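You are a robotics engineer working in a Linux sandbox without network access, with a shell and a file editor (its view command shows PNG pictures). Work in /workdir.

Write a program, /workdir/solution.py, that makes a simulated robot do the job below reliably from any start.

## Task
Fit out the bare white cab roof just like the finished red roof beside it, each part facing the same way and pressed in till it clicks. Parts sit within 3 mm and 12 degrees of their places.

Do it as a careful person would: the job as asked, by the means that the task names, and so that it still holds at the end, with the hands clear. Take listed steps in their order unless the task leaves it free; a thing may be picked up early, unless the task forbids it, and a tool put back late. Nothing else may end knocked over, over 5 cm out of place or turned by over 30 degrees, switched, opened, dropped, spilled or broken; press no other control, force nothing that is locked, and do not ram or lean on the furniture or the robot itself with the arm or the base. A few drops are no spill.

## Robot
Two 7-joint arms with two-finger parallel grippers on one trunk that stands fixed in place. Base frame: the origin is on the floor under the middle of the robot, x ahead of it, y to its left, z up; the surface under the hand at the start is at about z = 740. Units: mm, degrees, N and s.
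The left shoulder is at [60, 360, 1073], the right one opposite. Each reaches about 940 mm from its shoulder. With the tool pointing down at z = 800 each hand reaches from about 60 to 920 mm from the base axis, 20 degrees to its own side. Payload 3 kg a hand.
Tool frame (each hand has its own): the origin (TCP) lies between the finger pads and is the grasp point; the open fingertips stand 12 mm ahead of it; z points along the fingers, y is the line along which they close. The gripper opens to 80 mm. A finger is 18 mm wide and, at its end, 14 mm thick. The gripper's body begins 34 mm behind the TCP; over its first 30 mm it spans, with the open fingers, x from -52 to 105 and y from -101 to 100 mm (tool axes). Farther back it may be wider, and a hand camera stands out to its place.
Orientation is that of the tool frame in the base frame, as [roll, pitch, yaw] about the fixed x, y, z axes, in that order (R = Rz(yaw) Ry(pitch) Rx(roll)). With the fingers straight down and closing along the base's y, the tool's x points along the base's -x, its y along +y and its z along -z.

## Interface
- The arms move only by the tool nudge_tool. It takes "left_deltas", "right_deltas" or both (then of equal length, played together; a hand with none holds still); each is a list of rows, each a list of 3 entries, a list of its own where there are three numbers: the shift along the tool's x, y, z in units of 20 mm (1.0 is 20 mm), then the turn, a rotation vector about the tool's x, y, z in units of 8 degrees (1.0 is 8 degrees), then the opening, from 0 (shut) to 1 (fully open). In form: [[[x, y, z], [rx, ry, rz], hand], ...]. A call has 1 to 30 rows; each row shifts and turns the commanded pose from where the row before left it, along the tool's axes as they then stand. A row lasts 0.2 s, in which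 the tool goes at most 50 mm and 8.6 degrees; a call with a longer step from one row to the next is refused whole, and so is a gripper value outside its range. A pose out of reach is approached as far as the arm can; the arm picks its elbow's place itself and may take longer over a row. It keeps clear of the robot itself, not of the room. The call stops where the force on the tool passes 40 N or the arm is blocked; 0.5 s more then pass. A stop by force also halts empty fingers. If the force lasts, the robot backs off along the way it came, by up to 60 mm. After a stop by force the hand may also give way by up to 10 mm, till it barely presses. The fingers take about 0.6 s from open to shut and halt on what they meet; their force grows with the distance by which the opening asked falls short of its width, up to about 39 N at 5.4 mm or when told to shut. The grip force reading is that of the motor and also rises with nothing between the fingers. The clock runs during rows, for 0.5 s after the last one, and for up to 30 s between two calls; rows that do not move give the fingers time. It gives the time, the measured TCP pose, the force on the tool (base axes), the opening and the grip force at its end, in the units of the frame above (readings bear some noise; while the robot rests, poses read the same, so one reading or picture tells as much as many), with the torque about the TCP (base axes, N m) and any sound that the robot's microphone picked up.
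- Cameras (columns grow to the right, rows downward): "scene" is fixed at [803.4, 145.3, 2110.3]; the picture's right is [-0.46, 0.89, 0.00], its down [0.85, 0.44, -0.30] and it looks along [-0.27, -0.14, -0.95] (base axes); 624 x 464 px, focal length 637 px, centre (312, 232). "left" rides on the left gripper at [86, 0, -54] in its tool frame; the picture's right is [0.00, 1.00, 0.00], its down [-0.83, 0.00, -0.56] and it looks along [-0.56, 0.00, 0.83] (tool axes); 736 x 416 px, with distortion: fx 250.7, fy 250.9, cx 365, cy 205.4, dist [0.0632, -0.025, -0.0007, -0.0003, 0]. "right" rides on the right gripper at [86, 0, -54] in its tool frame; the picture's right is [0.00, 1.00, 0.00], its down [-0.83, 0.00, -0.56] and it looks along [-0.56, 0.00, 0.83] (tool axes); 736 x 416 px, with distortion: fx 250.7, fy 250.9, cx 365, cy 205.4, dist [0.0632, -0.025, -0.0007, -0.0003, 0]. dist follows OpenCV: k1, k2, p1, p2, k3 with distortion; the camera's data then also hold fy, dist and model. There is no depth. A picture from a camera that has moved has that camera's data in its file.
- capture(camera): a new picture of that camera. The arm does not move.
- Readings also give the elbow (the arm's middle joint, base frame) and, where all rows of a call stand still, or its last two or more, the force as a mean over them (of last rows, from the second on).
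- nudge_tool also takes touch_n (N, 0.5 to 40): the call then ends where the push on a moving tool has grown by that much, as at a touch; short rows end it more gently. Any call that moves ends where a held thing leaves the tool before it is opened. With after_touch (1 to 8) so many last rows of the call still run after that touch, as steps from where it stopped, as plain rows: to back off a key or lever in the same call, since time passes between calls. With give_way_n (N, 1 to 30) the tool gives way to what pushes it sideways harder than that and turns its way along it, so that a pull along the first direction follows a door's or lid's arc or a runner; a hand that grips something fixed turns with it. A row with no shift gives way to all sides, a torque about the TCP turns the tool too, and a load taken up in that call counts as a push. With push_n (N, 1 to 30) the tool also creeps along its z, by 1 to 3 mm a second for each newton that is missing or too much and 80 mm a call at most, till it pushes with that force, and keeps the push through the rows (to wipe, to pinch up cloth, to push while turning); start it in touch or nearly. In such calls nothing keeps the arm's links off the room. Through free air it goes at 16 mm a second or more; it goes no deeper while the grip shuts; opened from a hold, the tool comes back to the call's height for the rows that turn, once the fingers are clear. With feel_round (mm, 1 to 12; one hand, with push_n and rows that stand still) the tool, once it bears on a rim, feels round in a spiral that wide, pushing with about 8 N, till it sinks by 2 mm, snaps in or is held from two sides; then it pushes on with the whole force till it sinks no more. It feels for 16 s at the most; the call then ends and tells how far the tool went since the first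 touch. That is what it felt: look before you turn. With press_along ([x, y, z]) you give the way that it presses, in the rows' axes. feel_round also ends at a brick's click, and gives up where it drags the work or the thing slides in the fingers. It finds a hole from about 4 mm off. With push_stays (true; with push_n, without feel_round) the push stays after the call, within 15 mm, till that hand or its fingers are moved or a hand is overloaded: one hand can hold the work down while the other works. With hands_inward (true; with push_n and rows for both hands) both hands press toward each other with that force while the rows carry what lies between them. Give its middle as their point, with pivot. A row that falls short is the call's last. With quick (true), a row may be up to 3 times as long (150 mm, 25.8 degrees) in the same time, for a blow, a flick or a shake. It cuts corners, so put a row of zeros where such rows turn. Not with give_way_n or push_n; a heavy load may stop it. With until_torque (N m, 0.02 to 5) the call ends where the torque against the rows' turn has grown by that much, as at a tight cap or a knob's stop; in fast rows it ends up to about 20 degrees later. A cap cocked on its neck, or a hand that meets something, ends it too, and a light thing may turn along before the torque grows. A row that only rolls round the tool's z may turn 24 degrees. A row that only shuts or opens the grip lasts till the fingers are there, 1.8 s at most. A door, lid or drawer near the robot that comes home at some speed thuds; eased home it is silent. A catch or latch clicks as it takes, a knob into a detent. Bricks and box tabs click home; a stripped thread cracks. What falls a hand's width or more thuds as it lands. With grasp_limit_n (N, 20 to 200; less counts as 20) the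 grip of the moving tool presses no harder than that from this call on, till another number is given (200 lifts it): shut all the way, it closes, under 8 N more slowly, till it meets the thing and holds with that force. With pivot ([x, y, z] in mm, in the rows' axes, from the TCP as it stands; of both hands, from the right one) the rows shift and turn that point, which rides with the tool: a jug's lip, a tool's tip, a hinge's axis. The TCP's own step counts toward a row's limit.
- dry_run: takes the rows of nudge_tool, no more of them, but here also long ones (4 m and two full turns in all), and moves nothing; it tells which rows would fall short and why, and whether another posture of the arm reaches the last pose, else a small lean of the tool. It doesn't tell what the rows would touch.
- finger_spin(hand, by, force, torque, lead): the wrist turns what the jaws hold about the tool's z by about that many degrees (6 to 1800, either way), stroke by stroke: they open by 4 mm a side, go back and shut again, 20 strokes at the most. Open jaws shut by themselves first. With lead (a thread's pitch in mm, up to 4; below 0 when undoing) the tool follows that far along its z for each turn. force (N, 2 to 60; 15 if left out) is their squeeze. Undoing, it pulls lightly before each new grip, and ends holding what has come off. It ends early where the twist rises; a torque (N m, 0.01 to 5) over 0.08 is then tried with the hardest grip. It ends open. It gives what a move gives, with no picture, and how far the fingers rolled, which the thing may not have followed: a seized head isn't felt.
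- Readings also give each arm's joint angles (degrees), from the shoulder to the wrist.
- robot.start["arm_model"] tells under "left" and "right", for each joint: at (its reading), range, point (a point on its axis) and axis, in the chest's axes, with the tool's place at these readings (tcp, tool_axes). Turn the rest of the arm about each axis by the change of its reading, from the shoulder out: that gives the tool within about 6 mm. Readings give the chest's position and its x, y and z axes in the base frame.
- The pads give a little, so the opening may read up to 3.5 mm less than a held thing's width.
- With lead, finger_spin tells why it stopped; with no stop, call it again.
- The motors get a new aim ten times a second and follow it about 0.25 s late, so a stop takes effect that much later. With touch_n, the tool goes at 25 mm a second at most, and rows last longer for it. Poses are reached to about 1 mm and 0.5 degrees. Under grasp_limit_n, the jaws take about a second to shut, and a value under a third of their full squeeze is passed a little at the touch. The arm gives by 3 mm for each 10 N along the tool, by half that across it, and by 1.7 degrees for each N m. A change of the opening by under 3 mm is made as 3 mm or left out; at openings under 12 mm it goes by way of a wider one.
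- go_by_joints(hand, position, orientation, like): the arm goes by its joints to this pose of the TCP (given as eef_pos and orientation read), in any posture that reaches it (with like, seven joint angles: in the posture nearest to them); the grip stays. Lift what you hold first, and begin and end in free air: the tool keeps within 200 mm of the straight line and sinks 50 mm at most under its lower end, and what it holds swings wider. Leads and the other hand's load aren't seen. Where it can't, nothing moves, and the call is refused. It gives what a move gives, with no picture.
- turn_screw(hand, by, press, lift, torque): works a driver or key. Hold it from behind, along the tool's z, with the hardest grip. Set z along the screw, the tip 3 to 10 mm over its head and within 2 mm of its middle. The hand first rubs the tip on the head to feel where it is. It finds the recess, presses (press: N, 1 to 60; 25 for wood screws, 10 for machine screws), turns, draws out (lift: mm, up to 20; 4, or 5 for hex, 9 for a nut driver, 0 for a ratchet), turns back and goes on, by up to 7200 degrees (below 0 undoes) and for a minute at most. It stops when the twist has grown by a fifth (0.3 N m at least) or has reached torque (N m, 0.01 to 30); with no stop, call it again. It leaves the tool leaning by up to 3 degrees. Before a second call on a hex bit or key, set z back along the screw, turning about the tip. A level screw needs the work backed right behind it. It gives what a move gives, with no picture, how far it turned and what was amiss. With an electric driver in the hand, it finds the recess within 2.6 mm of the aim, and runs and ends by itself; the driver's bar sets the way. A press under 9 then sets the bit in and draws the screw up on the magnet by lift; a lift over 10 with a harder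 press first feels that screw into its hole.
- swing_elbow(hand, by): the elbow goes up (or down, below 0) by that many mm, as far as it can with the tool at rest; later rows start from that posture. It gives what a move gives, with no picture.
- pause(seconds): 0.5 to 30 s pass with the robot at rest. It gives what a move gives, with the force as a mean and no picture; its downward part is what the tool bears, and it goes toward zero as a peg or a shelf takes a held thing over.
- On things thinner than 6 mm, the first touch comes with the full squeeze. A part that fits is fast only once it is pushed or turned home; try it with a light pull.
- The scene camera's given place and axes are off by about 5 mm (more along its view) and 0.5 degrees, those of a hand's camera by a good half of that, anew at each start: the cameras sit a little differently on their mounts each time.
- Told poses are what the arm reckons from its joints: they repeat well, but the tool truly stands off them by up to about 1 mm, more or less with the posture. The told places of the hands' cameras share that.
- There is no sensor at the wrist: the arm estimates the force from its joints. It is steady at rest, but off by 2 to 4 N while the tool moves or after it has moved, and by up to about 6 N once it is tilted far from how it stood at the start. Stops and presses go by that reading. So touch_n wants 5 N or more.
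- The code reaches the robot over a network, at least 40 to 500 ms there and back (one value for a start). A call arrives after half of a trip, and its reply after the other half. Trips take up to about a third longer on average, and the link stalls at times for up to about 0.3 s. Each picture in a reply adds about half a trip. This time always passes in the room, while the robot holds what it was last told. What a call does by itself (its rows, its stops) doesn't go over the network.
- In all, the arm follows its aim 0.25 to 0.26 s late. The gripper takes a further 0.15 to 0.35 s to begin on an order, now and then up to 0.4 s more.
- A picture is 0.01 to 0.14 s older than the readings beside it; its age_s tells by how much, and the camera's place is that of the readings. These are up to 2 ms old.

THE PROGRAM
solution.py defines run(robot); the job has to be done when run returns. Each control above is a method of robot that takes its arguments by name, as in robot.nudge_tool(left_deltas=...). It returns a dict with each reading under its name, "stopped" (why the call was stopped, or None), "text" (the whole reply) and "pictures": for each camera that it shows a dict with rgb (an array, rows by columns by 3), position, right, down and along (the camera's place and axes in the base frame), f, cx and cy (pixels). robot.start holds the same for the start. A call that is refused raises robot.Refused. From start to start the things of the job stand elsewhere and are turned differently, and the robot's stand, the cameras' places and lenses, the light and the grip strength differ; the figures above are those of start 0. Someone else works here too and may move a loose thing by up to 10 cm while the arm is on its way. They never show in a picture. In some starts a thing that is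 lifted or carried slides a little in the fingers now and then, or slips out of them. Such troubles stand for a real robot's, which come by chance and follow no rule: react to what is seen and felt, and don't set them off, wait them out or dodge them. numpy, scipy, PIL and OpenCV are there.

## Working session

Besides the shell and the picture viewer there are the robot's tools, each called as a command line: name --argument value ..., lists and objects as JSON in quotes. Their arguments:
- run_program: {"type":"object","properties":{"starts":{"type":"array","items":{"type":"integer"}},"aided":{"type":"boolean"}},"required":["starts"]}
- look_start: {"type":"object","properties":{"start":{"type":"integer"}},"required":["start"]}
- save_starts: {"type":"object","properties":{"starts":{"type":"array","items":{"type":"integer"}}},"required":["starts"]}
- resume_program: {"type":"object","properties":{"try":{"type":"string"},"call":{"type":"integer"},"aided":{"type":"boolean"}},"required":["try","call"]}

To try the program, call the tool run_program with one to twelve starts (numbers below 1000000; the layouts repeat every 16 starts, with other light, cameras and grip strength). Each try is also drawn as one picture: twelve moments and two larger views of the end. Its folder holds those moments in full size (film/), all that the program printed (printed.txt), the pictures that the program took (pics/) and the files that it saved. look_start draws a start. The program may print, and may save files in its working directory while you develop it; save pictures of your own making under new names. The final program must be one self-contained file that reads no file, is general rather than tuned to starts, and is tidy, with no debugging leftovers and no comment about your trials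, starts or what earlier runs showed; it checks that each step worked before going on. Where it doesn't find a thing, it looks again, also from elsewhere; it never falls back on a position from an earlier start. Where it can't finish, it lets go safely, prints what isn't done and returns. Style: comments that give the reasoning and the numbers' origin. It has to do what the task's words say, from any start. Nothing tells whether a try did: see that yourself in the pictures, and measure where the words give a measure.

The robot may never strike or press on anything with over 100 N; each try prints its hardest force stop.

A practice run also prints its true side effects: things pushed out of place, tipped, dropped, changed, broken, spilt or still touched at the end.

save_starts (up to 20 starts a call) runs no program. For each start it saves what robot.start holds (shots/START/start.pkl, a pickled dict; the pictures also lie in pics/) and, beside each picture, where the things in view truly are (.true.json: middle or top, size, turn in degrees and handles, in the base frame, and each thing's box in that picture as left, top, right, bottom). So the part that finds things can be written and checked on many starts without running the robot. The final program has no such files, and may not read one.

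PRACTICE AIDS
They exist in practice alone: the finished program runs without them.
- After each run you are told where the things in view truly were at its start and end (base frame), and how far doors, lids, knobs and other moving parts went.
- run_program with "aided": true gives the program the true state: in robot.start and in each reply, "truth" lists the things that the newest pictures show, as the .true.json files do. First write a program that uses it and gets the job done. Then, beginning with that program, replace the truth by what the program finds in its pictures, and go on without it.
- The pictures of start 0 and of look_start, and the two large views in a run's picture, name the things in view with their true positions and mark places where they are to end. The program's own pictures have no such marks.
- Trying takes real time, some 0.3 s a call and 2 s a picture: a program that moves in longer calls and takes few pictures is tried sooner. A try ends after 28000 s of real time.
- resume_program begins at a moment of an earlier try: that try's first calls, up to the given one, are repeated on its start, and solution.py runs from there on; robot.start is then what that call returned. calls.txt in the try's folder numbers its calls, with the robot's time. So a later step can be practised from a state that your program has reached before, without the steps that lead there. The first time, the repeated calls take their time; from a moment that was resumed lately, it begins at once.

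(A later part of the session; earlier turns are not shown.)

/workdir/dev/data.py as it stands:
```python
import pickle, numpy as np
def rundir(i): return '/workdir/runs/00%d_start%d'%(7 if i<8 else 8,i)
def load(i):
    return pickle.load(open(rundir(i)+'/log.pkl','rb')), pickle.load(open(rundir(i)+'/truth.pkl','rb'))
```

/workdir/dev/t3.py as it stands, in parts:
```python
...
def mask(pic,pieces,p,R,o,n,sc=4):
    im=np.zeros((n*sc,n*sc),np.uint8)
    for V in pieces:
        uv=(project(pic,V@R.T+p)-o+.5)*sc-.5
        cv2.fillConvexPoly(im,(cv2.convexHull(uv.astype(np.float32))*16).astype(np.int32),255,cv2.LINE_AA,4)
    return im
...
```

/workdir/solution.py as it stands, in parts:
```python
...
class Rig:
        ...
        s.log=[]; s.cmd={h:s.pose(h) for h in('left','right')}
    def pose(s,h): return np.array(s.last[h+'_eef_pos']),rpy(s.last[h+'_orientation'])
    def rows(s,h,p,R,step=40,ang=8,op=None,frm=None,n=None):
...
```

```bash
mkdir -p /workdir/src && cd /workdir
cat > src/a_geometry.py <<'EOF'
"""Fit out the bare white cab roof like the finished red one beside it.

The hand cameras find both roofs, the two blocks and the loose parts by matching
drawn models against the pictures, and the red roof tells which part goes into
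which socket and which way it faces.  A part that lies down cannot be stood up by
one hand without that hand meeting the table, so one hand lifts it by its peg and
passes it to the other, which takes it by its head and presses it in.

Units are mm, degrees, N and s.  A pose is a 4 x 4 matrix in the base frame.
"""
import re
from collections import namedtuple

import cv2
import numpy as np
from numpy.linalg import inv, norm
from scipy import ndimage
from scipy.optimize import least_squares
from scipy.spatial.transform import Rotation

# ------------------------------------------------------------------ geometry

X, Y, Z = np.eye(3)


def unit(vector):
    return np.asarray(vector, float) / norm(vector)


def shift(vector):
    pose = np.eye(4)
    pose[:len(vector), 3] = vector
    return pose


def turn(axis, degrees=None):
    """A turn about an axis, or by a rotation vector in degrees."""
    pose = np.eye(4)
    vector = np.asarray(axis, float) if degrees is None else unit(axis) * degrees
    pose[:3, :3] = Rotation.from_rotvec(vector, degrees=True).as_matrix()
    return pose


def frame(origin, z, y):
    """The pose at origin with this z axis and its y axis as near to y as may be."""
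    z = unit(z)
    x = unit(np.cross(y, z))
    pose = shift(origin)
    pose[:3, :3] = np.column_stack([x, np.cross(z, x), z])
    return pose


def swing(start, end):
    """The shortest turn that takes one direction to another."""
    axis = np.cross(start, end)
    return turn(axis if norm(axis) > 1e-9 else X, angle(start, end))


def angle(a, b):
    return np.degrees(np.arccos(np.clip(unit(a) @ unit(b), -1, 1)))


def heading(vector):
    return np.degrees(np.arctan2(vector[1], vector[0]))


def apply(pose, points):
    return np.asarray(points, float) @ pose[:3, :3].T + pose[:3, 3]


def apart(a, b):
    """Distance between two points, seen from above."""
    return norm(np.asarray(a)[:2] - np.asarray(b)[:2])


def downward(yaw=0.0, tilt=0.0):
    """Fingers down, camera toward the robot at yaw 0; tilt raises the camera's side."""
    return turn(Z, yaw) @ turn(Y, 180 + tilt)


EOF
cat > src/b_models.py <<'EOF'
# -------------------------------------------------------------------- models
# Every thing is a list of convex pieces.  The sizes were measured in close
# pictures of the hand cameras, to about half a millimetre.

TABLE = 740.0
Piece = namedtuple("Piece", "corners faces colour")  # faces: (corners, normal) of flat sides


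def box(xs, ys, zs, colour="dark"):
    corners = np.array([[x, y, z] for x in xs for y in ys for z in zs], float)
    faces = [(corners[corners[:, k] == side], sign * np.eye(3)[k])
             for k, sides in enumerate((xs, ys, zs)) for side, sign in zip(sides, (-1, 1))]
    return Piece(corners, faces, colour)


def stack(layers, axis, colour, flat_ends=True):
    faces = [(layers[0], -axis), (layers[-1], axis)] if flat_ends else []
    return Piece(np.vstack(layers), faces, colour)


def lathe(axis, centre, rings, colour, flat_ends=True):
    """A round piece from rings of (place along the axis, radius)."""
    angles = np.linspace(0, 2 * np.pi, 20, endpoint=False)[:, None]
    circle = np.cos(angles) * X + np.sin(angles) * np.cross(axis, X)
    layers = [np.array(centre) + place * axis + radius * circle for place, radius in rings]
    return stack(layers, axis, colour, flat_ends)


def slab(layers, colour):
    """A piece with rounded corners from layers of (z, xs, ys, corner radius)."""
    angles = np.radians([a + quarter for quarter in (0, 90, 180, 270) for a in (0, 30, 60, 90)])
    right, back = np.repeat([1, 0, 0, 1], 4), np.repeat([1, 1, 0, 0], 4)
    rings = [np.column_stack([np.where(right, xs[1] - r, xs[0] + r) + r * np.cos(angles),
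                              np.where(back, ys[1] - r, ys[0] + r) + r * np.sin(angles),
                              np.full(16, z)]) for z, xs, ys, r in layers]
    return stack(rings, Z, colour)


def moved(pieces, pose):
    return [Piece(apply(pose, piece.corners),
                  [(apply(pose, corners), pose[:3, :3] @ normal) for corners, normal in piece.faces],
                  piece.colour) for piece in pieces]


def corners_of(pieces):
    return np.vstack([piece.corners for piece in pieces])


# A part's own frame has its origin where it sits on the roof, z up and its front
# toward -y.  Its first piece is its peg.
PEG_LENGTH = 8.0
FLAT_PEG = box((-3.5, 3.5), (-2, 2), (-PEG_LENGTH, 0))
SMALL_PEG = box((-2.5, 2.5), (-2.5, 2.5), (-PEG_LENGTH, 0))


def lamp_pieces(colour):
    axis = (0, 0, 13)
    return [FLAT_PEG, box((-6, 6), (-4, 4), (0, 4.3)),
            lathe(Y, axis, [(-6.5, 6), (-5.5, 9), (-3.8, 9)], "chrome"),
            lathe(Y, axis, [(-3.8, 8.6), (2.5, 7.9)], colour),
            lathe(Y, axis, [(2.5, 7.9), (5, 5.5), (6.5, 2.5)], colour, False)]


def horn_pieces(length, tab):
    axis, mouth = (0, 0, 12), 7 - length
    flare = [(mouth + (-4 - mouth) * share, radius)
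             for share, radius in ((0, 7), (0.2, 5), (0.5, 3.5), (1, 2.4))]
    return [FLAT_PEG, box((-7, 7), (-7, 7), (0, 5.5)), box((-4, 4), (-tab, -7), (0, 3)),
            lathe(Y, axis, [(-4, 6), (6, 6)], "light"),
            *[lathe(Y, axis, flare[k:k + 2], "light", False) for k in range(3)]]


BEACON_PIECES = [SMALL_PEG, lathe(Z, (0, 0, 0), [(0, 8), (5.5, 8)], "dark"),
                 lathe(Z, (0, 0, 0), [(5.5, 7), (17, 6.8), (20.5, 5), (23, 1.5)], "orange", False)]
AERIAL_PIECES = [SMALL_PEG, lathe(Z, (0, 0, 0), [(0, 6), (18, 5)], "dark"),
                 lathe(Z, (0, 0, 0), [(18, 1.2), (72, 1.2)], "chrome", False),
                 lathe(Z, (0, 0, 0), [(72, 2.2), (78, 2.2)], "dark", False)]
COOLER_PIECES = [box((-7.8, 7.8), (-11.8, 11.8), (-PEG_LENGTH, 0)),
                 slab([(0, (-18, 18), (-24, 24), 4), (12, (-18, 18), (-24, 24), 4),
                       (15, (-15.5, 15.5), (-21.5, 21.5), 3)], "light")]


class Kind:
    """A sort of part.

    colour   what sets it off from the table
    socket   the sort of socket that takes it
    facings  the turns about z that give it another look on the roof
    rests    the directions, in its own frame, that can point down when it lies free
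    grip     height of the TCP over its seat when a hand has it by the head
    widths   its width there, for each way (turn about z, from y) that jaws may close
    """

    def __init__(self, name, pieces, colour, socket, facings, rests, grip, widths):
        self.name, self.pieces, self.colour, self.socket = name, pieces, colour, socket
        self.facings, self.rests, self.grip, self.widths = facings, rests, grip, widths
        corners = corners_of(pieces)
        self.middle = (corners.min(0) + corners.max(0)) / 2

    def lying(self, down):
        """Its pose when it rests that way on z = 0, its middle over the origin."""
        pose = swing(down, -Z) @ shift(-self.middle)
        return shift([0, 0, -apply(pose, corners_of(self.pieces))[:, 2].min()]) @ pose

    def standing(self):
        """Its pose with the peg in a hole in z = 0, its middle over the origin."""
        return shift(-self.middle[:2])


LAMP = dict(socket="flat", facings=(0, 180), rests=[-Y], grip=16, widths={0: 13})
HORN = dict(colour="light", socket="flat", facings=(0, 180), rests=[X, -X], grip=19, widths={90: 12})
KINDS = [
    Kind("yellow lamp", lamp_pieces("yellow"), "yellow", **LAMP),
    Kind("black lamp", lamp_pieces("dark"), None, **LAMP),
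    Kind("short horn", horn_pieces(33, 10.5), **HORN),
    Kind("long horn", horn_pieces(49, 16.5), **HORN),
    Kind("cooler", COOLER_PIECES, "light", "large", (0,), [-Z], 15, {90: 36}),
    Kind("beacon", BEACON_PIECES, "orange", "small", (0,), [(1, 0, 0.1)], 19, {0: 14, 90: 14}),
    Kind("aerial", AERIAL_PIECES, None, "small", (0,), [(1, 0, 0.05)], 50, {0: 2.4, 90: 2.4}),
]

# A roof's frame has its origin in the middle of its top and its windscreen toward -y.
ROOF_TOP = TABLE + 40
SOCKET_SIZES = {"flat": (8.8, 5.7), "large": (17.4, 25.2), "small": (6.8, 6.8)}
SOCKETS = [((x, y, 0), sort) for x, y, sort in [
    (-51, -34.5, "flat"), (-17, -34.5, "flat"), (17, -34.5, "flat"), (51, -34.5, "flat"),
    (-51, 33.4, "flat"), (51, 33.4, "flat"), (0, 21.3, "large"),
    (-68, 71.2, "small"), (17, 71.2, "small"), (68, 71.2, "small")]]


def roof_pieces(colour):
    return [slab([(-40, (-88, 88), (-72, 83), 8), (0, (-78, 78), (-52, 81), 8)], colour)]


BLOCK_TOP = TABLE + 18
BLOCK_PIECES = [box((-43.5, 43.5), (-66, 66), (-18, 0), "tan")]


def finger_pieces(opening):
    """Both fingers in the tool frame: 14 thick at the pad, 25 from 22 behind the TCP."""
    pieces = []
    for side in (-1, 1):
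        for rows in ([(12, 9, 0, 14), (-6, 9, 0, 14)],
                     [(-6, 10.5, 0, 15), (-22, 10.5, 10, 25), (-34, 10.5, 10, 25)]):
            corners = [[x, side * (opening / 2 + y), z]
                       for z, half, *ys in rows for x in (-half, half) for y in ys]
            pieces.append(Piece(np.array(corners, float), [], "light"))
    return pieces


# The rest of the hand in the tool frame, measured in the scene camera's pictures:
# palm, its thicker middle, the box opposite the camera, the camera, the wrist.
HAND_PIECES = [box((-19, 19), (-101, 101), (-100, -34)), box((-32, 32), (-60, 60), (-107, -38)),
               box((-53, -28), (-18, 18), (-85, -44)), box((28, 110), (-24, 24), (-90, -49)),
               box((-46, 46), (-46, 46), (-200, -107))]


EOF
cat > dev/off.py <<'EOF'
import glob,sys,pickle,time
for f in sorted(glob.glob('/workdir/src/*.py')): exec(compile(open(f).read(),f,'exec'))
exec(open('/workdir/dev/data.py').read())
np.set_printoptions(precision=2, suppress=True, linewidth=200)
class FakeHand:
    def __init__(s,name): s.name=name; s.mount=CAMERA_MOUNT.copy()
def mkviews(l,hands=None):
    hands=hands or {h:FakeHand(h) for h in('left','right')}; out=[]
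    for tag,h,pic,rd,_ in l:
        if h=='scene': continue
        v=View(pic,hands[h],read_pose(rd,h),rd[h+'_gripper_width']); v.tag=tag; out.append(v)
    return hands,out
def tpose(t,z): return shift([*t['centre'][:2],z])@turn(Z,t['yaw'])
def named(T,n): return [t for t in T if n in t['name']]
def overlay(view,items,centre,n=100,sc=3,gamma=1):
    o=np.round(view.project(np.array(centre,float))-n/2).astype(int)
    im=cv2.warpAffine(view.rgb,np.float32([[1,0,-o[0]],[0,1,-o[1]]]),(n,n))
    im=cv2.resize((255*(im/255.)**gamma).astype(np.uint8),None,fx=sc,fy=sc,interpolation=cv2.INTER_CUBIC)
    for pieces,pose in items:
        for pc in moved(pieces,pose):
            uv=(view.project(pc.corners)-o+.5)*sc-.5
            cv2.polylines(im,[(cv2.convexHull(uv.astype(np.float32))*16).astype(np.int32)],True,(0,255,0),1,cv2.LINE_AA,4)
    return im
def sheet_of(ims,cols,path='/workdir/v/a.png'):
    ims=list(ims)
    H=max(i.shape[0] for i in ims);W=max(i.shape[1] for i in ims)
    o=np.zeros((H*((len(ims)+cols-1)//cols),W*cols,3),np.uint8)
    for k,i in enumerate(ims): o[k//cols*H:k//cols*H+i.shape[0],k%cols*W:k%cols*W+i.shape[1]]=i
    cv2.imwrite(path,o[...,::-1])
EOF
cat > src/c_views.py <<'EOF'
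# ------------------------------------------------------------------ pictures

# The hand camera in the tool frame as the data sheet gives it (x right, y down, z ahead).
CAMERA_MOUNT = frame((86, 0, -54.4), (-0.562, 0, 0.827), (-0.827, 0, -0.562))


def read_pose(reply, hand):
    pose = shift(reply[hand + "_eef_pos"])
    pose[:3, :3] = Rotation.from_euler("xyz", reply[hand + "_orientation"], degrees=True).as_matrix()
    return pose


class View:
    """A picture of a hand camera.  It gains from any later calibration of that hand."""

    def __init__(self, picture, hand, tool, opening):
        self.rgb, self.lens = np.asarray(picture["rgb"]), picture
        self.hand, self.tool = hand, tool
        # The palm fills the last 20 rows; the fingers are masked with 8 px to spare.
        self.clear = np.zeros(self.rgb.shape[:2], np.uint8)
        self.clear[2:-22, 2:-2] = 1
        for piece in moved(finger_pieces(max(opening, 0)), tool):
            outline = cv2.convexHull(self.project(piece.corners).astype(np.int32))
            cv2.fillConvexPoly(self.clear, outline, 0)
            cv2.polylines(self.clear, [outline], True, 0, 16)

    @property
    def eye(self):
        return (self.tool @ self.hand.mount)[:3, 3]

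    def project(self, points, mount=None):
        local = apply(inv(self.tool @ (self.hand.mount if mount is None else mount)), points)
        # The clip keeps the lens polynomial from folding far points back into the picture.
        depth = np.maximum(local[..., 2], 1e-3)
        x, y = np.clip(local[..., 0] / depth, -1.7, 1.7), np.clip(local[..., 1] / depth, -1.1, 1.1)
        k1, k2, p1, p2, k3 = self.lens["dist"]
        r2 = x * x + y * y
        radial = 1 + r2 * (k1 + r2 * (k2 + r2 * k3))
        u = x * radial + 2 * p1 * x * y + p2 * (r2 + 2 * x * x)
        v = y * radial + p1 * (r2 + 2 * y * y) + 2 * p2 * x * y
        return np.stack([self.lens["f"] * u + self.lens["cx"],
                         self.lens["fy"] * v + self.lens["cy"]], -1)

    def sample(self, points):
        """Colours at a grid of points, and which of them the camera sees."""
        pixels = self.project(points).astype(np.float32)
        return (cv2.remap(self.rgb, pixels, None, cv2.INTER_CUBIC, borderMode=cv2.BORDER_REPLICATE),
                cv2.remap(self.clear, pixels, None, cv2.INTER_NEAREST))

    def sees(self, points):
        return self.sample(np.reshape(points, (1, -1, 3)))[1].mean()


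class Grid:
    """Square cells on the xy plane of a pose, centred on its origin."""

    def __init__(self, pose, half, cell):
        self.pose, self.cell = pose, cell
        self.half = np.ceil(np.broadcast_to(half, 2) / cell).astype(int)
        self.shape = tuple(2 * self.half[::-1] + 1)

    def point(self, column, row):
        x, y = (column - self.half[0]) * self.cell, (row - self.half[1]) * self.cell
        return apply(self.pose, np.stack([x, y, np.zeros_like(x)], -1))

    def points(self):
        return self.point(*np.indices(self.shape)[::-1])

    def cells(self, points):
        return apply(inv(self.pose), points)[..., :2] / self.cell + self.half


def ramp(values, zero, one):
    return np.clip((values - zero) / (one - zero), 0, 1)


def colour_share(rgb, colour):
    """How well each pixel fits a colour, from 0 to 1.

    Measured green/red and blue/red: red 0.2, 0.16; orange 0.55, 0.1; yellow 0.78, 0.06;
    tan 0.74, 0.47; greys 1, 1.  Lights and cameras move these by under a tenth.  The
    table and the black parts stay under 75 of 255, all else lies over 110.
    """
    red, green, blue = np.moveaxis(rgb.astype(np.float32) + 1, -1, 0)
    lit = ramp(np.maximum(red, green), 70, 110)
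    green, blue = green / red, blue / red
    if colour == "dark":
        return 1 - lit
    if colour == "light":
        return lit * ramp(blue, 0.6, 0.75)
    if colour == "tan":
        return lit * ramp(blue, 0.27, 0.37) * ramp(blue, 0.72, 0.6) * ramp(green, 0.55, 0.65)
    if colour == "red":
        return ramp(red, 50, 80) * ramp(green, 0.45, 0.33)
    if colour == "yellow":
        return lit * ramp(blue, 0.42, 0.28) * ramp(green, 0.62, 0.72)
    if colour == "orange":
        return lit * ramp(blue, 0.42, 0.28) * ramp(green, 0.72, 0.62) * ramp(green, 0.3, 0.4)
    return np.zeros_like(lit)


def edge_field(rgb, floor=None):
    """Edge directions as doubled-angle vectors, of length near 1 on any clear edge.

    Doubling the angle ignores which side is the darker one, and the logarithm lets
    the faint outline of a black part on the dark table count like any other.  The
    floor, by default taken from the picture's grain, is where an edge counts half.
    """
    image = cv2.GaussianBlur(np.log(rgb.astype(np.float32) + 20), (0, 0), 1.0)
    gx, gy = (cv2.Sobel(image, cv2.CV_32F, *order, scale=1 / 8) for order in ((1, 0), (0, 1)))
    xx, yy, xy = ((a * b).mean(-1) for a, b in ((gx, gx), (gy, gy), (gx, gy)))
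    floor = floor or np.clip(2.5 * np.sqrt(np.percentile(xx + yy, 35)), 0.012, 0.04)
    return np.dstack([xx - yy, 2 * xy]) / (xx + yy + floor ** 2)[..., None]


def evidence(view, grid, colour):
    """What a view shows on a grid: edges, darkness and the colour sought; and where it sees."""
    rgb, seen = view.sample(grid.points())
    layers = np.dstack([edge_field(rgb), colour_share(rgb, "dark") - 0.5,
                        colour_share(rgb, colour) - 0.5])
    return (layers * seen[..., None]).astype(np.float32), seen


def drawing(pieces, eye, grid):
    """The pieces as seen from eye, thrown onto the grid's plane.

    Returns a picture with another shade for each side, and a map of the pieces.
    """
    shades, labels = np.zeros(grid.shape, np.uint8), np.zeros(grid.shape, np.uint8)
    to_grid = inv(grid.pose)
    source = apply(to_grid, eye)

    def outline(corners):
        local = apply(to_grid, corners)
        flat = source[:2] + (local - source)[:, :2] * source[2] / (source[2] - local[:, 2:])
        return cv2.convexHull(np.round((flat / grid.cell + grid.half) * 16).astype(np.int32))

    for k in np.argsort([-norm(piece.corners.mean(0) - eye) for piece in pieces]):
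        piece = pieces[k]
        shade, hull = 60 if piece.colour == "dark" else 150, outline(piece.corners)
        cv2.fillConvexPoly(shades, hull, shade, cv2.LINE_AA, 4)
        cv2.fillConvexPoly(labels, hull, int(k) + 1, cv2.LINE_8, 4)
        for corners, normal in piece.faces:
            if normal @ (eye - corners[0]) > 0:
                cv2.fillConvexPoly(shades, outline(corners), shade * (1 + 0.7 * max(normal[2], 0)),
                                   cv2.LINE_AA, 4)
    return shades, labels


def template(pieces, eye, grid, colour):
    """Weights for the evidence, and a constant, such that a perfect fit scores 1.

    Edges earn the score.  It is cut by the share of the thing that has the wrong
    colour, and by the share of a rim round it that has its own colour, since a
    thing of this size must end there.
    """
    shades, labels = drawing(pieces, eye, grid)
    edges = edge_field(shades[..., None], 0.08)
    colours = np.array([""] + [piece.colour for piece in pieces])
    dark, own = (colours == "dark")[labels], (colours == colour)[labels]
    rim = cv2.dilate(labels, np.ones((9, 9))).astype(bool) & ~cv2.dilate(labels, np.ones((3, 3))).astype(bool)
    weights = [mask * weight / max(mask.sum(), 1) for mask, weight in ((dark, 0.3), (own, 0.6), (rim, 0.3))]
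    layers = np.dstack([edges / max(np.hypot(*edges.T).sum(), 1), weights[0], weights[1] - weights[2]])
    return layers.astype(np.float32), -0.5 * sum(weight.sum() for weight in weights)


def peak(scores):
    """The best score and its column and row, refined by parabolas through its neighbours."""
    row, column = np.unravel_index(scores.argmax(), scores.shape)
    return scores[row, column], column + vertex(scores[row], column), row + vertex(scores[:, column], row)


def vertex(values, k):
    if not 0 < k < len(values) - 1:
        return 0.0
    before, at, after = values[k - 1:k + 2]
    return 0.5 * (after - before) / max(2 * at - before - after, 1e-9)


Fit = namedtuple("Fit", "score pose")


def match(views, pieces, colour, plane, poses, reach, cell):
    """For each pose, its best fit in all the views when slid along the plane by up to reach.

    Each view is resampled onto the plane, where sliding a thing merely slides its
    image, so that one drawing and one correlation try every place at once.
    """
    size = max(np.abs(apply(inv(plane) @ pose, corners_of(pieces))).max() for pose in poses)
    tall = max(np.abs(apply(inv(plane) @ pose, corners_of(pieces))[:, 2]).max() for pose in poses)
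    small = Grid(plane, size + tall + 6 * cell, cell)
    slides = Grid(plane, reach, cell)
    large = Grid(plane, (small.half + slides.half - 0.5) * cell, cell)
    shown = [(view.eye, evidence(view, large, colour)[0]) for view in views]
    fits = []
    for pose in poses:
        placed, scores = moved(pieces, pose), 0
        for eye, layers in shown:
            weights, constant = template(placed, eye, small, colour)
            scores = scores + (cv2.matchTemplate(layers, weights, cv2.TM_CCORR) + constant) / len(views)
        score, column, row = peak(scores)
        fits.append(Fit(score, shift(slides.point(column, row) - plane[:3, 3]) @ pose))
    return fits


def best(fits):
    return max(fits, key=lambda fit: fit.score)


def turned(pose, centre, yaws, axis=Z):
    return [shift(centre) @ turn(axis, yaw) @ shift(-centre) @ pose for yaw in yaws]


def mosaic(views, grid, colour):
    """The mean evidence of the views on a grid; near views that look straight down count most."""
    total, weights = 0, 1e-9
    points = grid.points()
    for view in views:
        layers, seen = evidence(view, grid, colour)
        weight = seen * (200 / norm(points - view.eye, axis=-1)) ** 6
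        total, weights = total + layers * weight[..., None], weights + weight
    return (total / weights[..., None]).astype(np.float32)


def scan(layers, grid, pieces, colour, poses, count):
    """The best few separate fits in a mosaic.  The poses are for a thing at the origin."""
    size = max(np.abs(apply(pose, corners_of(pieces))[:, :2]).max() for pose in poses)
    small = Grid(shift(grid.pose[2, 3] * Z), size + 6 * grid.cell, grid.cell)
    padded = np.pad(layers, [(small.half[1],) * 2, (small.half[0],) * 2, (0, 0)])
    top, which = np.full(grid.shape, -np.inf), np.zeros(grid.shape, int)
    for k, pose in enumerate(poses):
        weights, constant = template(moved(pieces, pose), 1e5 * Z, small, colour)
        scores = cv2.matchTemplate(padded, weights, cv2.TM_CCORR) + constant
        which[scores > top] = k
        top = np.maximum(top, scores)
    rows, columns = np.nonzero(top == ndimage.maximum_filter(top, int(1.5 * size / grid.cell)))
    order = np.argsort(-top[rows, columns])[:count]
    return [Fit(top[row, column], shift(grid.point(column, row)[:2]) @ poses[which[row, column]])
            for row, column in zip(rows[order], columns[order])]


EOF
cat > src/d_finding.py <<'EOF'
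# ------------------------------------------------------------ finding things

def find_sockets(views, grid):
    """The roof pose that puts the most dark spots with light surroundings on its sockets."""
    light = mosaic(views, grid, "light")[..., 3] + 0.5
    spots = {}
    for sort, size in SOCKET_SIZES.items():
        around = np.ones((int(max(size) / grid.cell) + 5,) * 2)
        closed = cv2.morphologyEx(light, cv2.MORPH_CLOSE, around)
        spots[sort] = cv2.GaussianBlur(closed * (closed - light), (0, 0), 2.5 / grid.cell)
    white = cv2.blur(light, (int(110 / grid.cell),) * 2)
    fits = []
    for yaw in range(0, 360, 3):
        total = 0
        for place, sort in SOCKETS:
            step = np.float32(shift(apply(turn(Z, yaw), place) / -grid.cell)[:2, [0, 1, 3]])
            total = total + cv2.warpAffine(np.minimum(spots[sort], 0.3) / 0.3, step, grid.shape[::-1])
        score, column, row = peak(total / len(SOCKETS) * white)
        fits.append(Fit(score, shift(grid.point(column, row)) @ turn(Z, yaw)))
    return best(fits)


def socket_pixel(view, roof, socket):
    """Where a view shows the middle of an open socket near its expected place, or None."""
    place, sort = socket
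    size = np.array(SOCKET_SIZES[sort])
    grid = Grid(roof @ shift(place), size / 2 + 9, 0.33)
    rgb, seen = view.sample(grid.points())
    grey = rgb.mean(-1)
    white = np.percentile(grey, 70)
    if white < 110:
        return None
    depth = 1 - grey / white
    labels, count = ndimage.label((depth > 0.25) | (seen == 0))
    for k in range(1, count + 1):
        spot = labels == k
        cut_off = spot.sum() > spot[1:-1, 1:-1].sum() or not seen[spot].all()
        if not cut_off and 0.5 < spot.sum() * grid.cell ** 2 / size.prod() < 1.4:
            weight = ramp(depth, 0.08, 0.38) * ndimage.binary_dilation(spot, iterations=3)
            return view.project(grid.point(*ndimage.center_of_mass(weight)[::-1]))
    return None


def calibrate(hand, views, roof):
    """Fit the camera's mount and the roof's pose to the sockets seen from several sides.

    A mount is off by up to 6 mm and a degree, more than a peg forgives.  Since the
    hand turns between the views, its error and the roof's can be told apart.
    Returns the roof's pose, or None if the fit is poor.
    """
    for _ in range(2):
        sightings = [(view, socket[0], pixel) for view in views for socket in SOCKETS
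                     if (pixel := socket_pixel(view, roof, socket)) is not None]
        if len(sightings) < 15:
            return None

        def unpack(x):
            return (shift(x[:3]) @ CAMERA_MOUNT @ turn(x[3:6]), roof @ shift(x[6:9]) @ turn(Z, x[9]))

        def errors(x):
            mount, pose = unpack(x)
            misses = [view.project(apply(pose, place), mount) - pixel for view, place, pixel in sightings]
            return np.concatenate([*misses, [0.5 * (pose[2, 3] - ROOF_TOP)]])

        result = least_squares(errors, np.zeros(10), loss="soft_l1", f_scale=0.5)
        hand.mount, roof = unpack(result.x)
    return roof if np.median(np.abs(result.fun)) < 0.6 else None


EOF
cat > dev/p1.py <<'EOF'
exec(open('/workdir/dev/off.py').read())
cal={}
for i in range(16):
    l,T=load(i); hands,V=mkviews(l); t=named(T,'bare cab')[0]; t0=time.time()
    f=find_sockets([v for v in V if v.tag=='over'],Grid(shift([520,0,ROOF_TOP]),(300,500),2.))
    s='%d %.2f %s %.0f t%.1f'%(i,f.score,f.pose[:2,3]-t['centre'][:2],(heading(f.pose[:3,0])-t['yaw']+180)%360-180,time.time()-t0)
    R=[]
    for h in hands:
        r=calibrate(hands[h],[v for v in V if v.tag=='cal' and v.hand is hands[h]],f.pose); R.append(r)
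        s+=' | None' if r is None else ' | %s %.1f m%s'%(r[:3,3]-[*t['centre'][:2],780],(heading(r[:3,0])-t['yaw']+180)%360-180,hands[h].mount[:3,3]-CAMERA_MOUNT[:3,3])
    print(s); cal[i]=(hands['left'].mount,hands['right'].mount,R)
pickle.dump(cal,open('/workdir/dev/cal.pkl','wb'))
EOF
python3 dev/p1.py
```

```text
0 0.56 [ 0.27 -0.2 ] 0 t0.8 | [ 0.09 -0.11 -0.38] -0.2 m[1.34 1.29 0.31] | [ 0.2   0.33 -0.2 ] 0.0 m[ 1.92 -4.91 -0.28]
1 0.92 [-0.3  -1.21] 1 t1.0 | [-0.16 -0.15  0.59] -0.7 m[ 0.57  3.46 -5.1 ] | [ 0.38 -0.27  0.66] 0.1 m[ 0.01  0.05 -0.99]
2 0.81 [ 0.17 -0.25] 0 t0.9 | [-0.63 -0.09  0.35] -0.0 m[-1.22  0.78 -0.3 ] | [-0.14 -0.5   0.02] -0.1 m[-0.87 -0.61  3.82]
3 0.67 [ 1.38 -5.15] -1 t1.2 | [ 0.51 -0.11 -0.1 ] -1.2 m[ 0.86  1.04 -3.42] | [-0.58  0.24  0.61] -0.7 m[ 2.22  0.56 -6.21]
4 0.69 [ 2.59 -5.02] 1 t0.8 | [ 0.38 -0.05 -0.36] -0.1 m[-1.72  0.76  6.68] | [ 0.38  0.1  -0.16] -0.9 m[-2.64  1.26  0.28]
5 0.85 [-1.49 -1.22] -1 t0.8 | [ 0.11 -0.8  -1.  ] 1.0 m[-0.57 -1.78  2.1 ] | [0.22 0.07 0.39] -0.7 m[-1.75  2.64 -1.06]
6 0.93 [-2.43 -1.89] 0 t1.0 | [-0.24 -0.45 -0.66] -0.0 m[-2.54 -0.63 -0.04] | [-0.35 -0.01 -0.14] -0.1 m[ 2.82  2.06 -3.62]
7 0.96 [-0.2  -0.39] 0 t1.0 | [-0.74 -0.67 -0.39] -0.2 m[ 0.58 -0.92  0.85] | [-1.1   0.01  0.2 ] 0.6 m[-0.04  0.62 -0.49]
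8 0.96 [-3.83 -1.2 ] 0 t0.7 | [-1.03 -1.48 -0.36] 0.4 m[-2.28 -2.69  2.23] | [-0.86 -0.05  0.6 ] -0.2 m[-0.38 -2.08 -3.59]
9 0.84 [-0.44  3.32] 0 t0.7 | [-0.98 -1.52  0.83] -0.1 m[ 1.42 -3.94 -0.56] | [-0.12 -0.77  0.52] -0.3 m[-0.23  0.76 -2.21]
10 0.81 [-0.91 -2.57] 0 t0.9 | [-0.49 -0.52  0.39] 0.2 m[-0.56  0.32 -3.71] | [-0.53  0.02 -0.45] -1.0 m[-1.79  0.01  0.48]
11 0.92 [-3.1   5.12] 0 t0.9 | [ 0.22 -0.52 -0.48] 0.9 m[-2.09 -3.86 -0.58] | [-0.3 -0.4 -0.5] 0.2 m[-0.06  1.66 -0.87]
12 0.87 [-0.68  0.99] -1 t1.0 | [-0.23  1.17  0.03] -0.5 m[-0.98  0.42  1.35] | [-0.67  0.98  0.6 ] 0.8 m[-5.1  -2.52 -0.32]
13 0.85 [-1.51 -1.11] 2 t0.8 | [-0.71 -0.93  0.14] -0.2 m[-0.59  1.93 -0.15] | [-0.12  0.01 -0.89] 0.3 m[-1.09  2.83  4.21]
14 0.69 [-3.38  2.41] -1 t0.9 | [-0.01 -0.69 -0.16] 0.8 m[-2.89 -2.06 -2.82] | [ 0.11  0.28 -0.31] -0.2 m[-1.61  0.55  0.07]
15 0.95 [-1.5  -3.18] -1 t1.1 | [-0.22 -0.23 -0.9 ] -0.2 m[-0.85  1.96  2.91] | [-0.43 -1.09 -0.02] 0.2 m[-1.66  1.19 -3.08]
```

```bash
cd /workdir && cat >> dev/off.py <<'EOF'
def calibrated(i):
    l,T=load(i); hands,V=mkviews(l); c=pickle.load(open('/workdir/dev/cal.pkl','rb'))[i]
    hands['left'].mount,hands['right'].mount=c[:2]
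    return T,V,c[2][0]
EOF
cat > dev/p2.py <<'EOF'
exec(open('/workdir/dev/off.py').read())
T,V,roof=calibrated(6)
vs=[v for v in V if v.tag=='cal' and v.hand.name=='left']+[v for v in V if v.tag=='survey'][0:1]+[v for v in V if v.tag=='survey'][5:6]
sheet_of([overlay(v,[(roof_pieces('light'),roof)],apply(roof,[0,0,-10]),330,1.5) for v in vs],3)
EOF
python3 dev/p2.py
```

```text
(no output)
```

View /workdir/v/a.png

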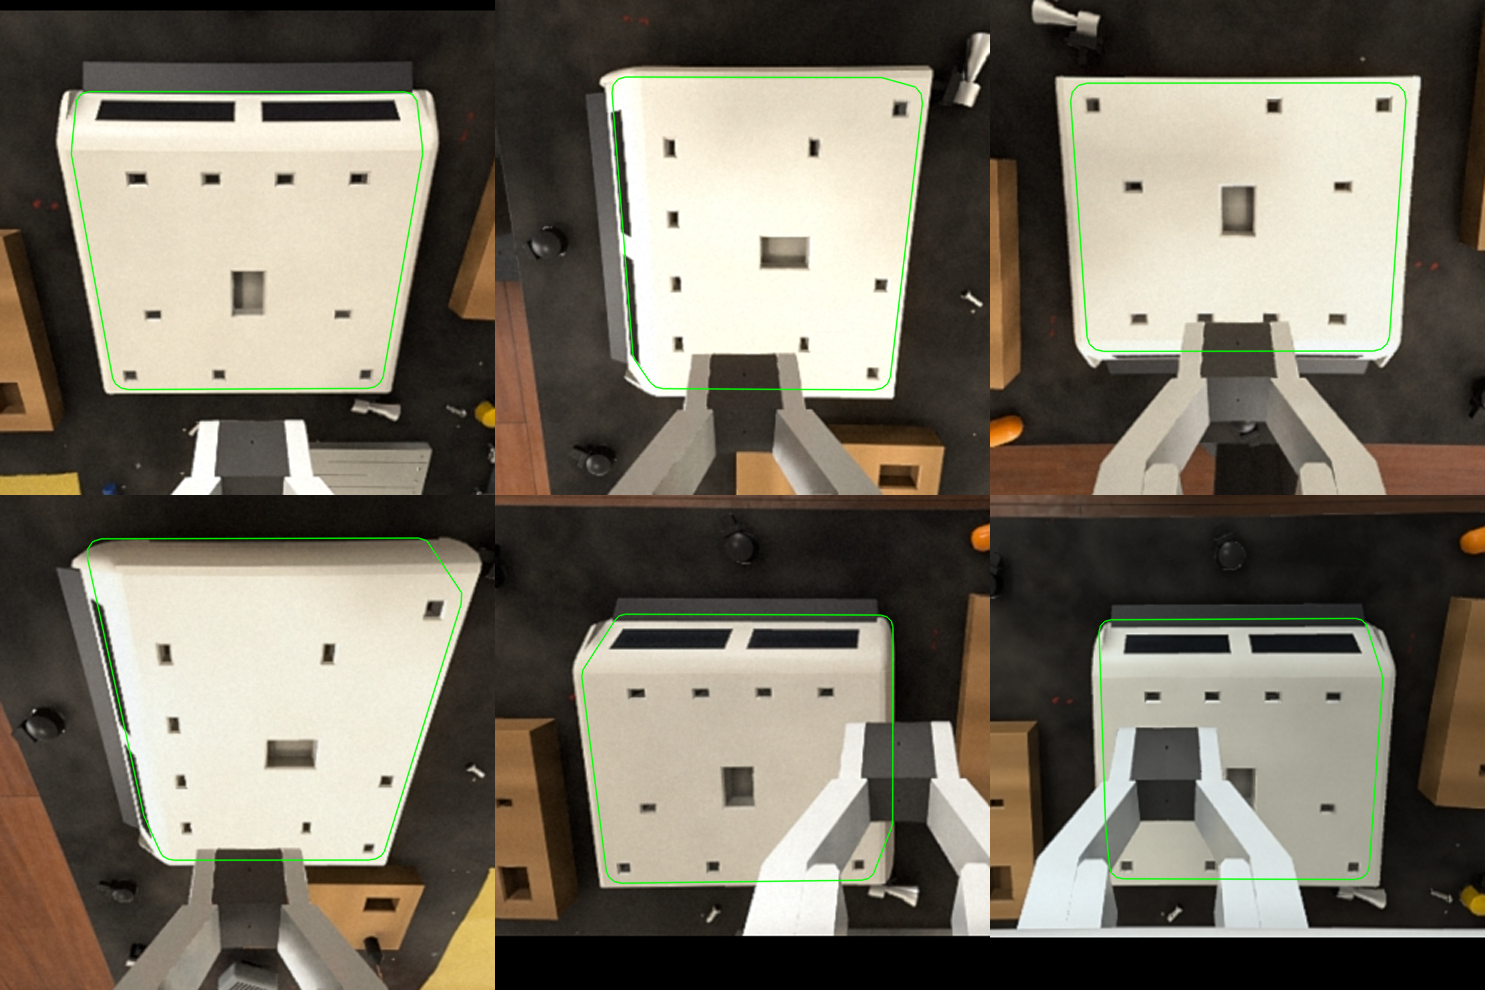

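```bash
cd /workdir && cat > dev/p2.py <<'EOF'
exec(open('/workdir/dev/off.py').read())
def hullpiece(rows,colour):
    layers=[np.array([[x,y,z] for x in(-w,w) for y in(f,b)],float) for z,w,f,b in rows]
    return stack(layers,Z,colour)
def model(p):
    return [hullpiece([(-40,p[0],p[1],83.5),(p[2],p[3],p[4],83.5),(p[11],p[12],p[13],83.5),(0,p[5],p[6],p[7])],'light'),box((-p[8],p[8]),(p[9],p[1]),(p[10]-2,p[10]))]
p=np.array([88,-70,-25,88,-68,79,-52,83,74,-83.5,-28,-8,85,-57.])
D=[]
for i in(6,9,12):
    T,V,roof=calibrated(i)
    vs=[v for v in V if v.tag=='cal' and v.hand.name=='left']+[v for v in V if v.tag=='survey'][0:6]
    g=Grid(roof@shift([0,0,-15]),135,.7)
    for v in vs:
        e,seen=evidence(v,g,'light'); e[...,:2]=e[...,:2]
        D.append((v.eye,g,e,roof))
def score(p):
    s=0
    for eye,g,e,roof in D:
        sh,lab=drawing(moved(model(p),roof),eye,g)
        s+=(edge_field(sh[...,None],.08)*e[...,:2]).sum()*.5+(((lab==1)*1.)*(e[...,3]+.1)).sum()*0.3
    return s/len(D)
cur=score(p)
for step in(2,1,1,.5):
    for k in range(len(p)):
        for d in(step,-step):
            while True:
                q=p.copy();q[k]+=d;s=score(q)
                if s>cur:p,cur=q,s
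                else:break
    print(p,cur)
vs=[v for v in V if v.tag=='cal' and v.hand.name=='left']+[v for v in V if v.tag=='survey'][0:1]+[v for v in V if v.tag=='survey'][4:5]
sheet_of([overlay(v,[(model(p),roof)],apply(roof,[0,0,-10]),330,1.5) for v in vs],3)
EOF
time python3 dev/p2.py
```

```text
[ 44.  -70.  -21.   88.  -70.   85.  -44.   85.   78.  -75.5 -26.  -10.   85.  -57. ] 7144.75033364599
[ 33.  -71.  -24.   87.  -70.   85.  -47.   84.   83.  -74.5 -27.  -10.   85.  -57. ] 7190.19200599658
[ 35.  -71.  -24.   87.  -70.   85.  -47.   84.   83.  -74.5 -27.  -10.   85.  -57. ] 7190.220417923504
[ 35.  -71.  -24.   87.  -70.   84.5 -47.   84.   83.  -74.5 -27.5 -10.5  85.  -57. ] 7192.928189183747
real	0m23.829s
user	0m23.795s
sys	0m0.284s
```

View /workdir/v/a.png

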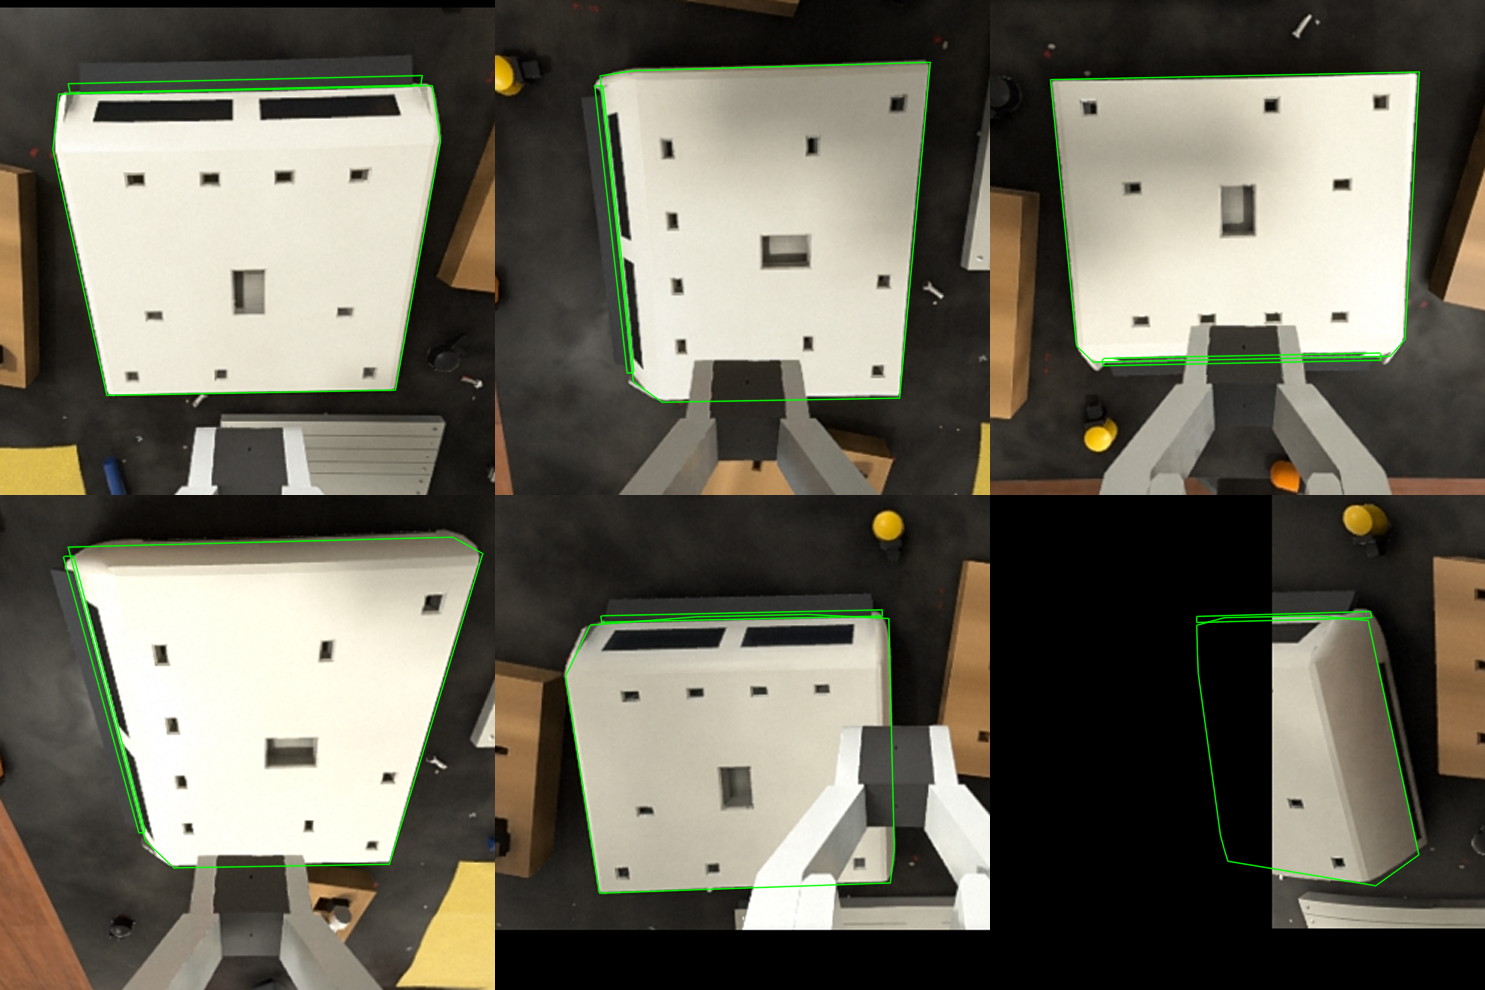

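```bash
cd /workdir && python3 - <<'EOF'
import re
s=open('src/b_models.py').read()
old=s[s.index('def roof_pieces'):s.index('BLOCK_TOP')]
new='''def roof_pieces(colour):
    """The body, the visor under the windscreen, and the windscreen's two panes."""
    body = slab([(-40, (-88, 88), (-70, 84), 1), (-24, (-88, 88), (-70, 84), 1),
                 (0, (-84.5, 84.5), (-47, 84), 1)], colour)
    panes = [Piece(np.array([[side * x, y, z] for x in (6, 68) for y, z in ((-58, -9), (-67, -20))], float),
                   [], "dark") for side in (-1, 1)]
    return [body, box((-76, 76), (-83.5, -70), (-29, -26)), *panes]


'''
s=s.replace(old,new); open('src/b_models.py','w').write(s)
EOF
cat >> src/d_finding.py <<'EOF'
def nearest_views(views, points, count):
    """The views that show most of these points, from near by and from above."""
    middle = np.mean(points, 0)

    def merit(view):
        ray = view.eye - middle
        return view.sees(points) ** 3 * ray[2] / (ray @ ray)

    ranked = sorted(views, key=merit, reverse=True)[:count]
    return [view for view in ranked if merit(view) > 0.3 * merit(ranked[0])]


def refine(views, pieces, colour, pose, step, reach, cell):
    """Polish a fit: its place, and its turn about the vertical within two steps."""
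    corners = apply(pose, corners_of(pieces))
    centre = (corners.min(0) + corners.max(0)) / 2
    yaws = step * np.arange(-2, 3)
    scores = [fit.score for fit in match(views, pieces, colour, shift(centre),
                                         turned(pose, centre, yaws), reach, cell)]
    k = int(np.argmax(scores))
    poses = turned(pose, centre, [yaws[k] + step * vertex(scores, k)])
    return match(views, pieces, colour, shift(centre), poses, reach, cell)[0]


def find_large(views, area, pieces, colour, top, count):
    """Fits of a roof or of blocks in an area, best first."""
    grid = Grid(shift([*area.centre, top]), area.half, 3.0)
    poses = [shift(top * Z) @ turn(Z, yaw) for yaw in range(0, 360, 5)]
    fits = []
    for rough in scan(mosaic(views, grid, colour), grid, pieces, colour, poses, count + 1):
        near = nearest_views(views, Grid(rough.pose, 60, 20).points().reshape(-1, 3), 4)
        # From above, front and back look much alike, so both are tried in perspective.
        fit = best([refine(near, pieces, colour, rough.pose @ turn(Z, yaw), 3, 24, 1.5) for yaw in (0, 180)])
        fits.append(refine(near, pieces, colour, fit.pose, 0.7, 4, 1.0))
    return sorted(fits, key=lambda fit: -fit.score)[:count]


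Area = namedtuple("Area", "centre half")


def seated_score(views, kind, seat):
    """How well the views show a part of this kind sitting at this pose."""
    middle = apply(seat, kind.middle)
    near = nearest_views(views, apply(seat, corners_of(kind.pieces)), 4)
    return match(near, kind.pieces[1:], kind.colour, shift(middle), [seat], 2.5, 0.6)[0].score


def read_socket(views, roof, socket):
    """(score, kind, facing) for everything that could sit in a socket, best first."""
    place, sort = socket
    options = [(seated_score(views, kind, roof @ shift(place) @ turn(Z, facing)), kind, facing)
               for kind in KINDS if kind.socket == sort for facing in kind.facings]
    return sorted(options, key=lambda option: -option[0])


def fit_part(views, kind, place, poses, reach):
    """The best fit of a part near a place, from these poses at any turn about the vertical."""
    tries = [shift(place) @ turn(Z, yaw) @ pose for pose in poses for yaw in range(0, 360, 10)]
    fits = match(views, kind.pieces, kind.colour, shift(place + 7 * Z), tries, reach, 0.8)
    fits.sort(key=lambda fit: -fit.score)
    return best([refine(views, kind.pieces, kind.colour, fit.pose, 3, 2.5, 0.5) for fit in fits[:3]])


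EOF
cat > dev/p3.py <<'EOF'
exec(open('/workdir/dev/off.py').read())
def err(f,t,m=360): return '%.2f %s %.1f'%(f.score,f.pose[:2,3]-t['centre'][:2],(heading(f.pose[:3,0])-t['yaw']+m/2)%m-m/2)
for i in map(int,sys.argv[1:]):
    T,V,roof=calibrated(i); S=[v for v in V if v.tag in('over','survey')]; t0=time.time()
    area=Area(roof[:2,3],(300,520))
    r=find_large(S,area,roof_pieces('red'),'red',ROOF_TOP,1)[0]
    w=find_large(S,area,roof_pieces('light'),'light',ROOF_TOP,1)[0]
    B=find_large(S,area,BLOCK_PIECES,'tan',BLOCK_TOP,3)
    print(i,'red',err(r,named(T,'finished')[0]),'white',err(w,named(T,'bare')[0]),'blocks',[err(b,min(named(T,' block'),key=lambda t:apart(t['centre'],b.pose[:3,3])),180) for b in B],'%.0fs'%(time.time()-t0))
    o=[read_socket(S,r.pose,s) for s in SOCKETS]
    print('   ',' | '.join('%s %d %.2f %.2f'%(a[0][1].name[:6],a[0][2],a[0][0],a[1][0] if len(a)>1 else 0) for a in o),'%.0fs'%(time.time()-t0))
EOF
export OMP_NUM_THREADS=1; (python3 dev/p3.py 0 1 2 3 4 5 6 7 > /tmp/a.txt &  python3 dev/p3.py 8 9 10 11 12 13 14 15 > /tmp/b.txt; wait); cat /tmp/a.txt /tmp/b.txt
```

```text
Traceback (most recent call last):
  File "/workdir/dev/p3.py", line 6, in <module>
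    r=find_large(S,area,roof_pieces('red'),'red',ROOF_TOP,1)[0]
      ~~~~~~~~~~^^^^^^^^^^^^^^^^^^^^^^^^^^^^^^^^^^^^^^^^^^^^
  File "/workdir/src/d_finding.py", line 99, in find_large
    for rough in scan(mosaic(views, grid, colour), grid, pieces, colour, poses, count + 1):
                 ~~~~^^^^^^^^^^^^^^^^^^^^^^^^^^^^^^^^^^^^^^^^^^^^^^^^^^^^^^^^^^^^^^^^^^^^^
  File "/workdir/src/c_views.py", line 232, in scan
    weights, constant = template(moved(pieces, pose), 1e5 * Z, small, colour)
                        ~~~~~~~~^^^^^^^^^^^^^^^^^^^^^^^^^^^^^^^^^^^^^^^^^^^^^
  File "/workdir/src/c_views.py", line 163, in template
    layers = np.dstack([edges / max(np.hypot(*edges.T).sum(), 1), weights[0], weights[1] - weights[2]])
ValueError: all the input array dimensions except for the concatenation axis must match exactly, but along dimension 0, the array at index 0 has size 1 and the array at index 1 has size 95
Traceback (most recent call last):
  File "/workdir/dev/p3.py", line 6, in <module>
    r=find_large(S,area,roof_pieces('red'),'red',ROOF_TOP,1)[0]
      ~~~~~~~~~~^^^^^^^^^^^^^^^^^^^^^^^^^^^^^^^^^^^^^^^^^^^^
  File "/workdir/src/d_finding.py", line 99, in find_large
    for rough in scan(mosaic(views, grid, colour), grid, pieces, colour, poses, count + 1):
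                 ~~~~^^^^^^^^^^^^^^^^^^^^^^^^^^^^^^^^^^^^^^^^^^^^^^^^^^^^^^^^^^^^^^^^^^^^^
  File "/workdir/src/c_views.py", line 232, in scan
    weights, constant = template(moved(pieces, pose), 1e5 * Z, small, colour)
                        ~~~~~~~~^^^^^^^^^^^^^^^^^^^^^^^^^^^^^^^^^^^^^^^^^^^^^
  File "/workdir/src/c_views.py", line 163, in template
    layers = np.dstack([edges / max(np.hypot(*edges.T).sum(), 1), weights[0], weights[1] - weights[2]])
ValueError: all the input array dimensions except for the concatenation axis must match exactly, but along dimension 0, the array at index 0 has size 1 and the array at index 1 has size 95
```

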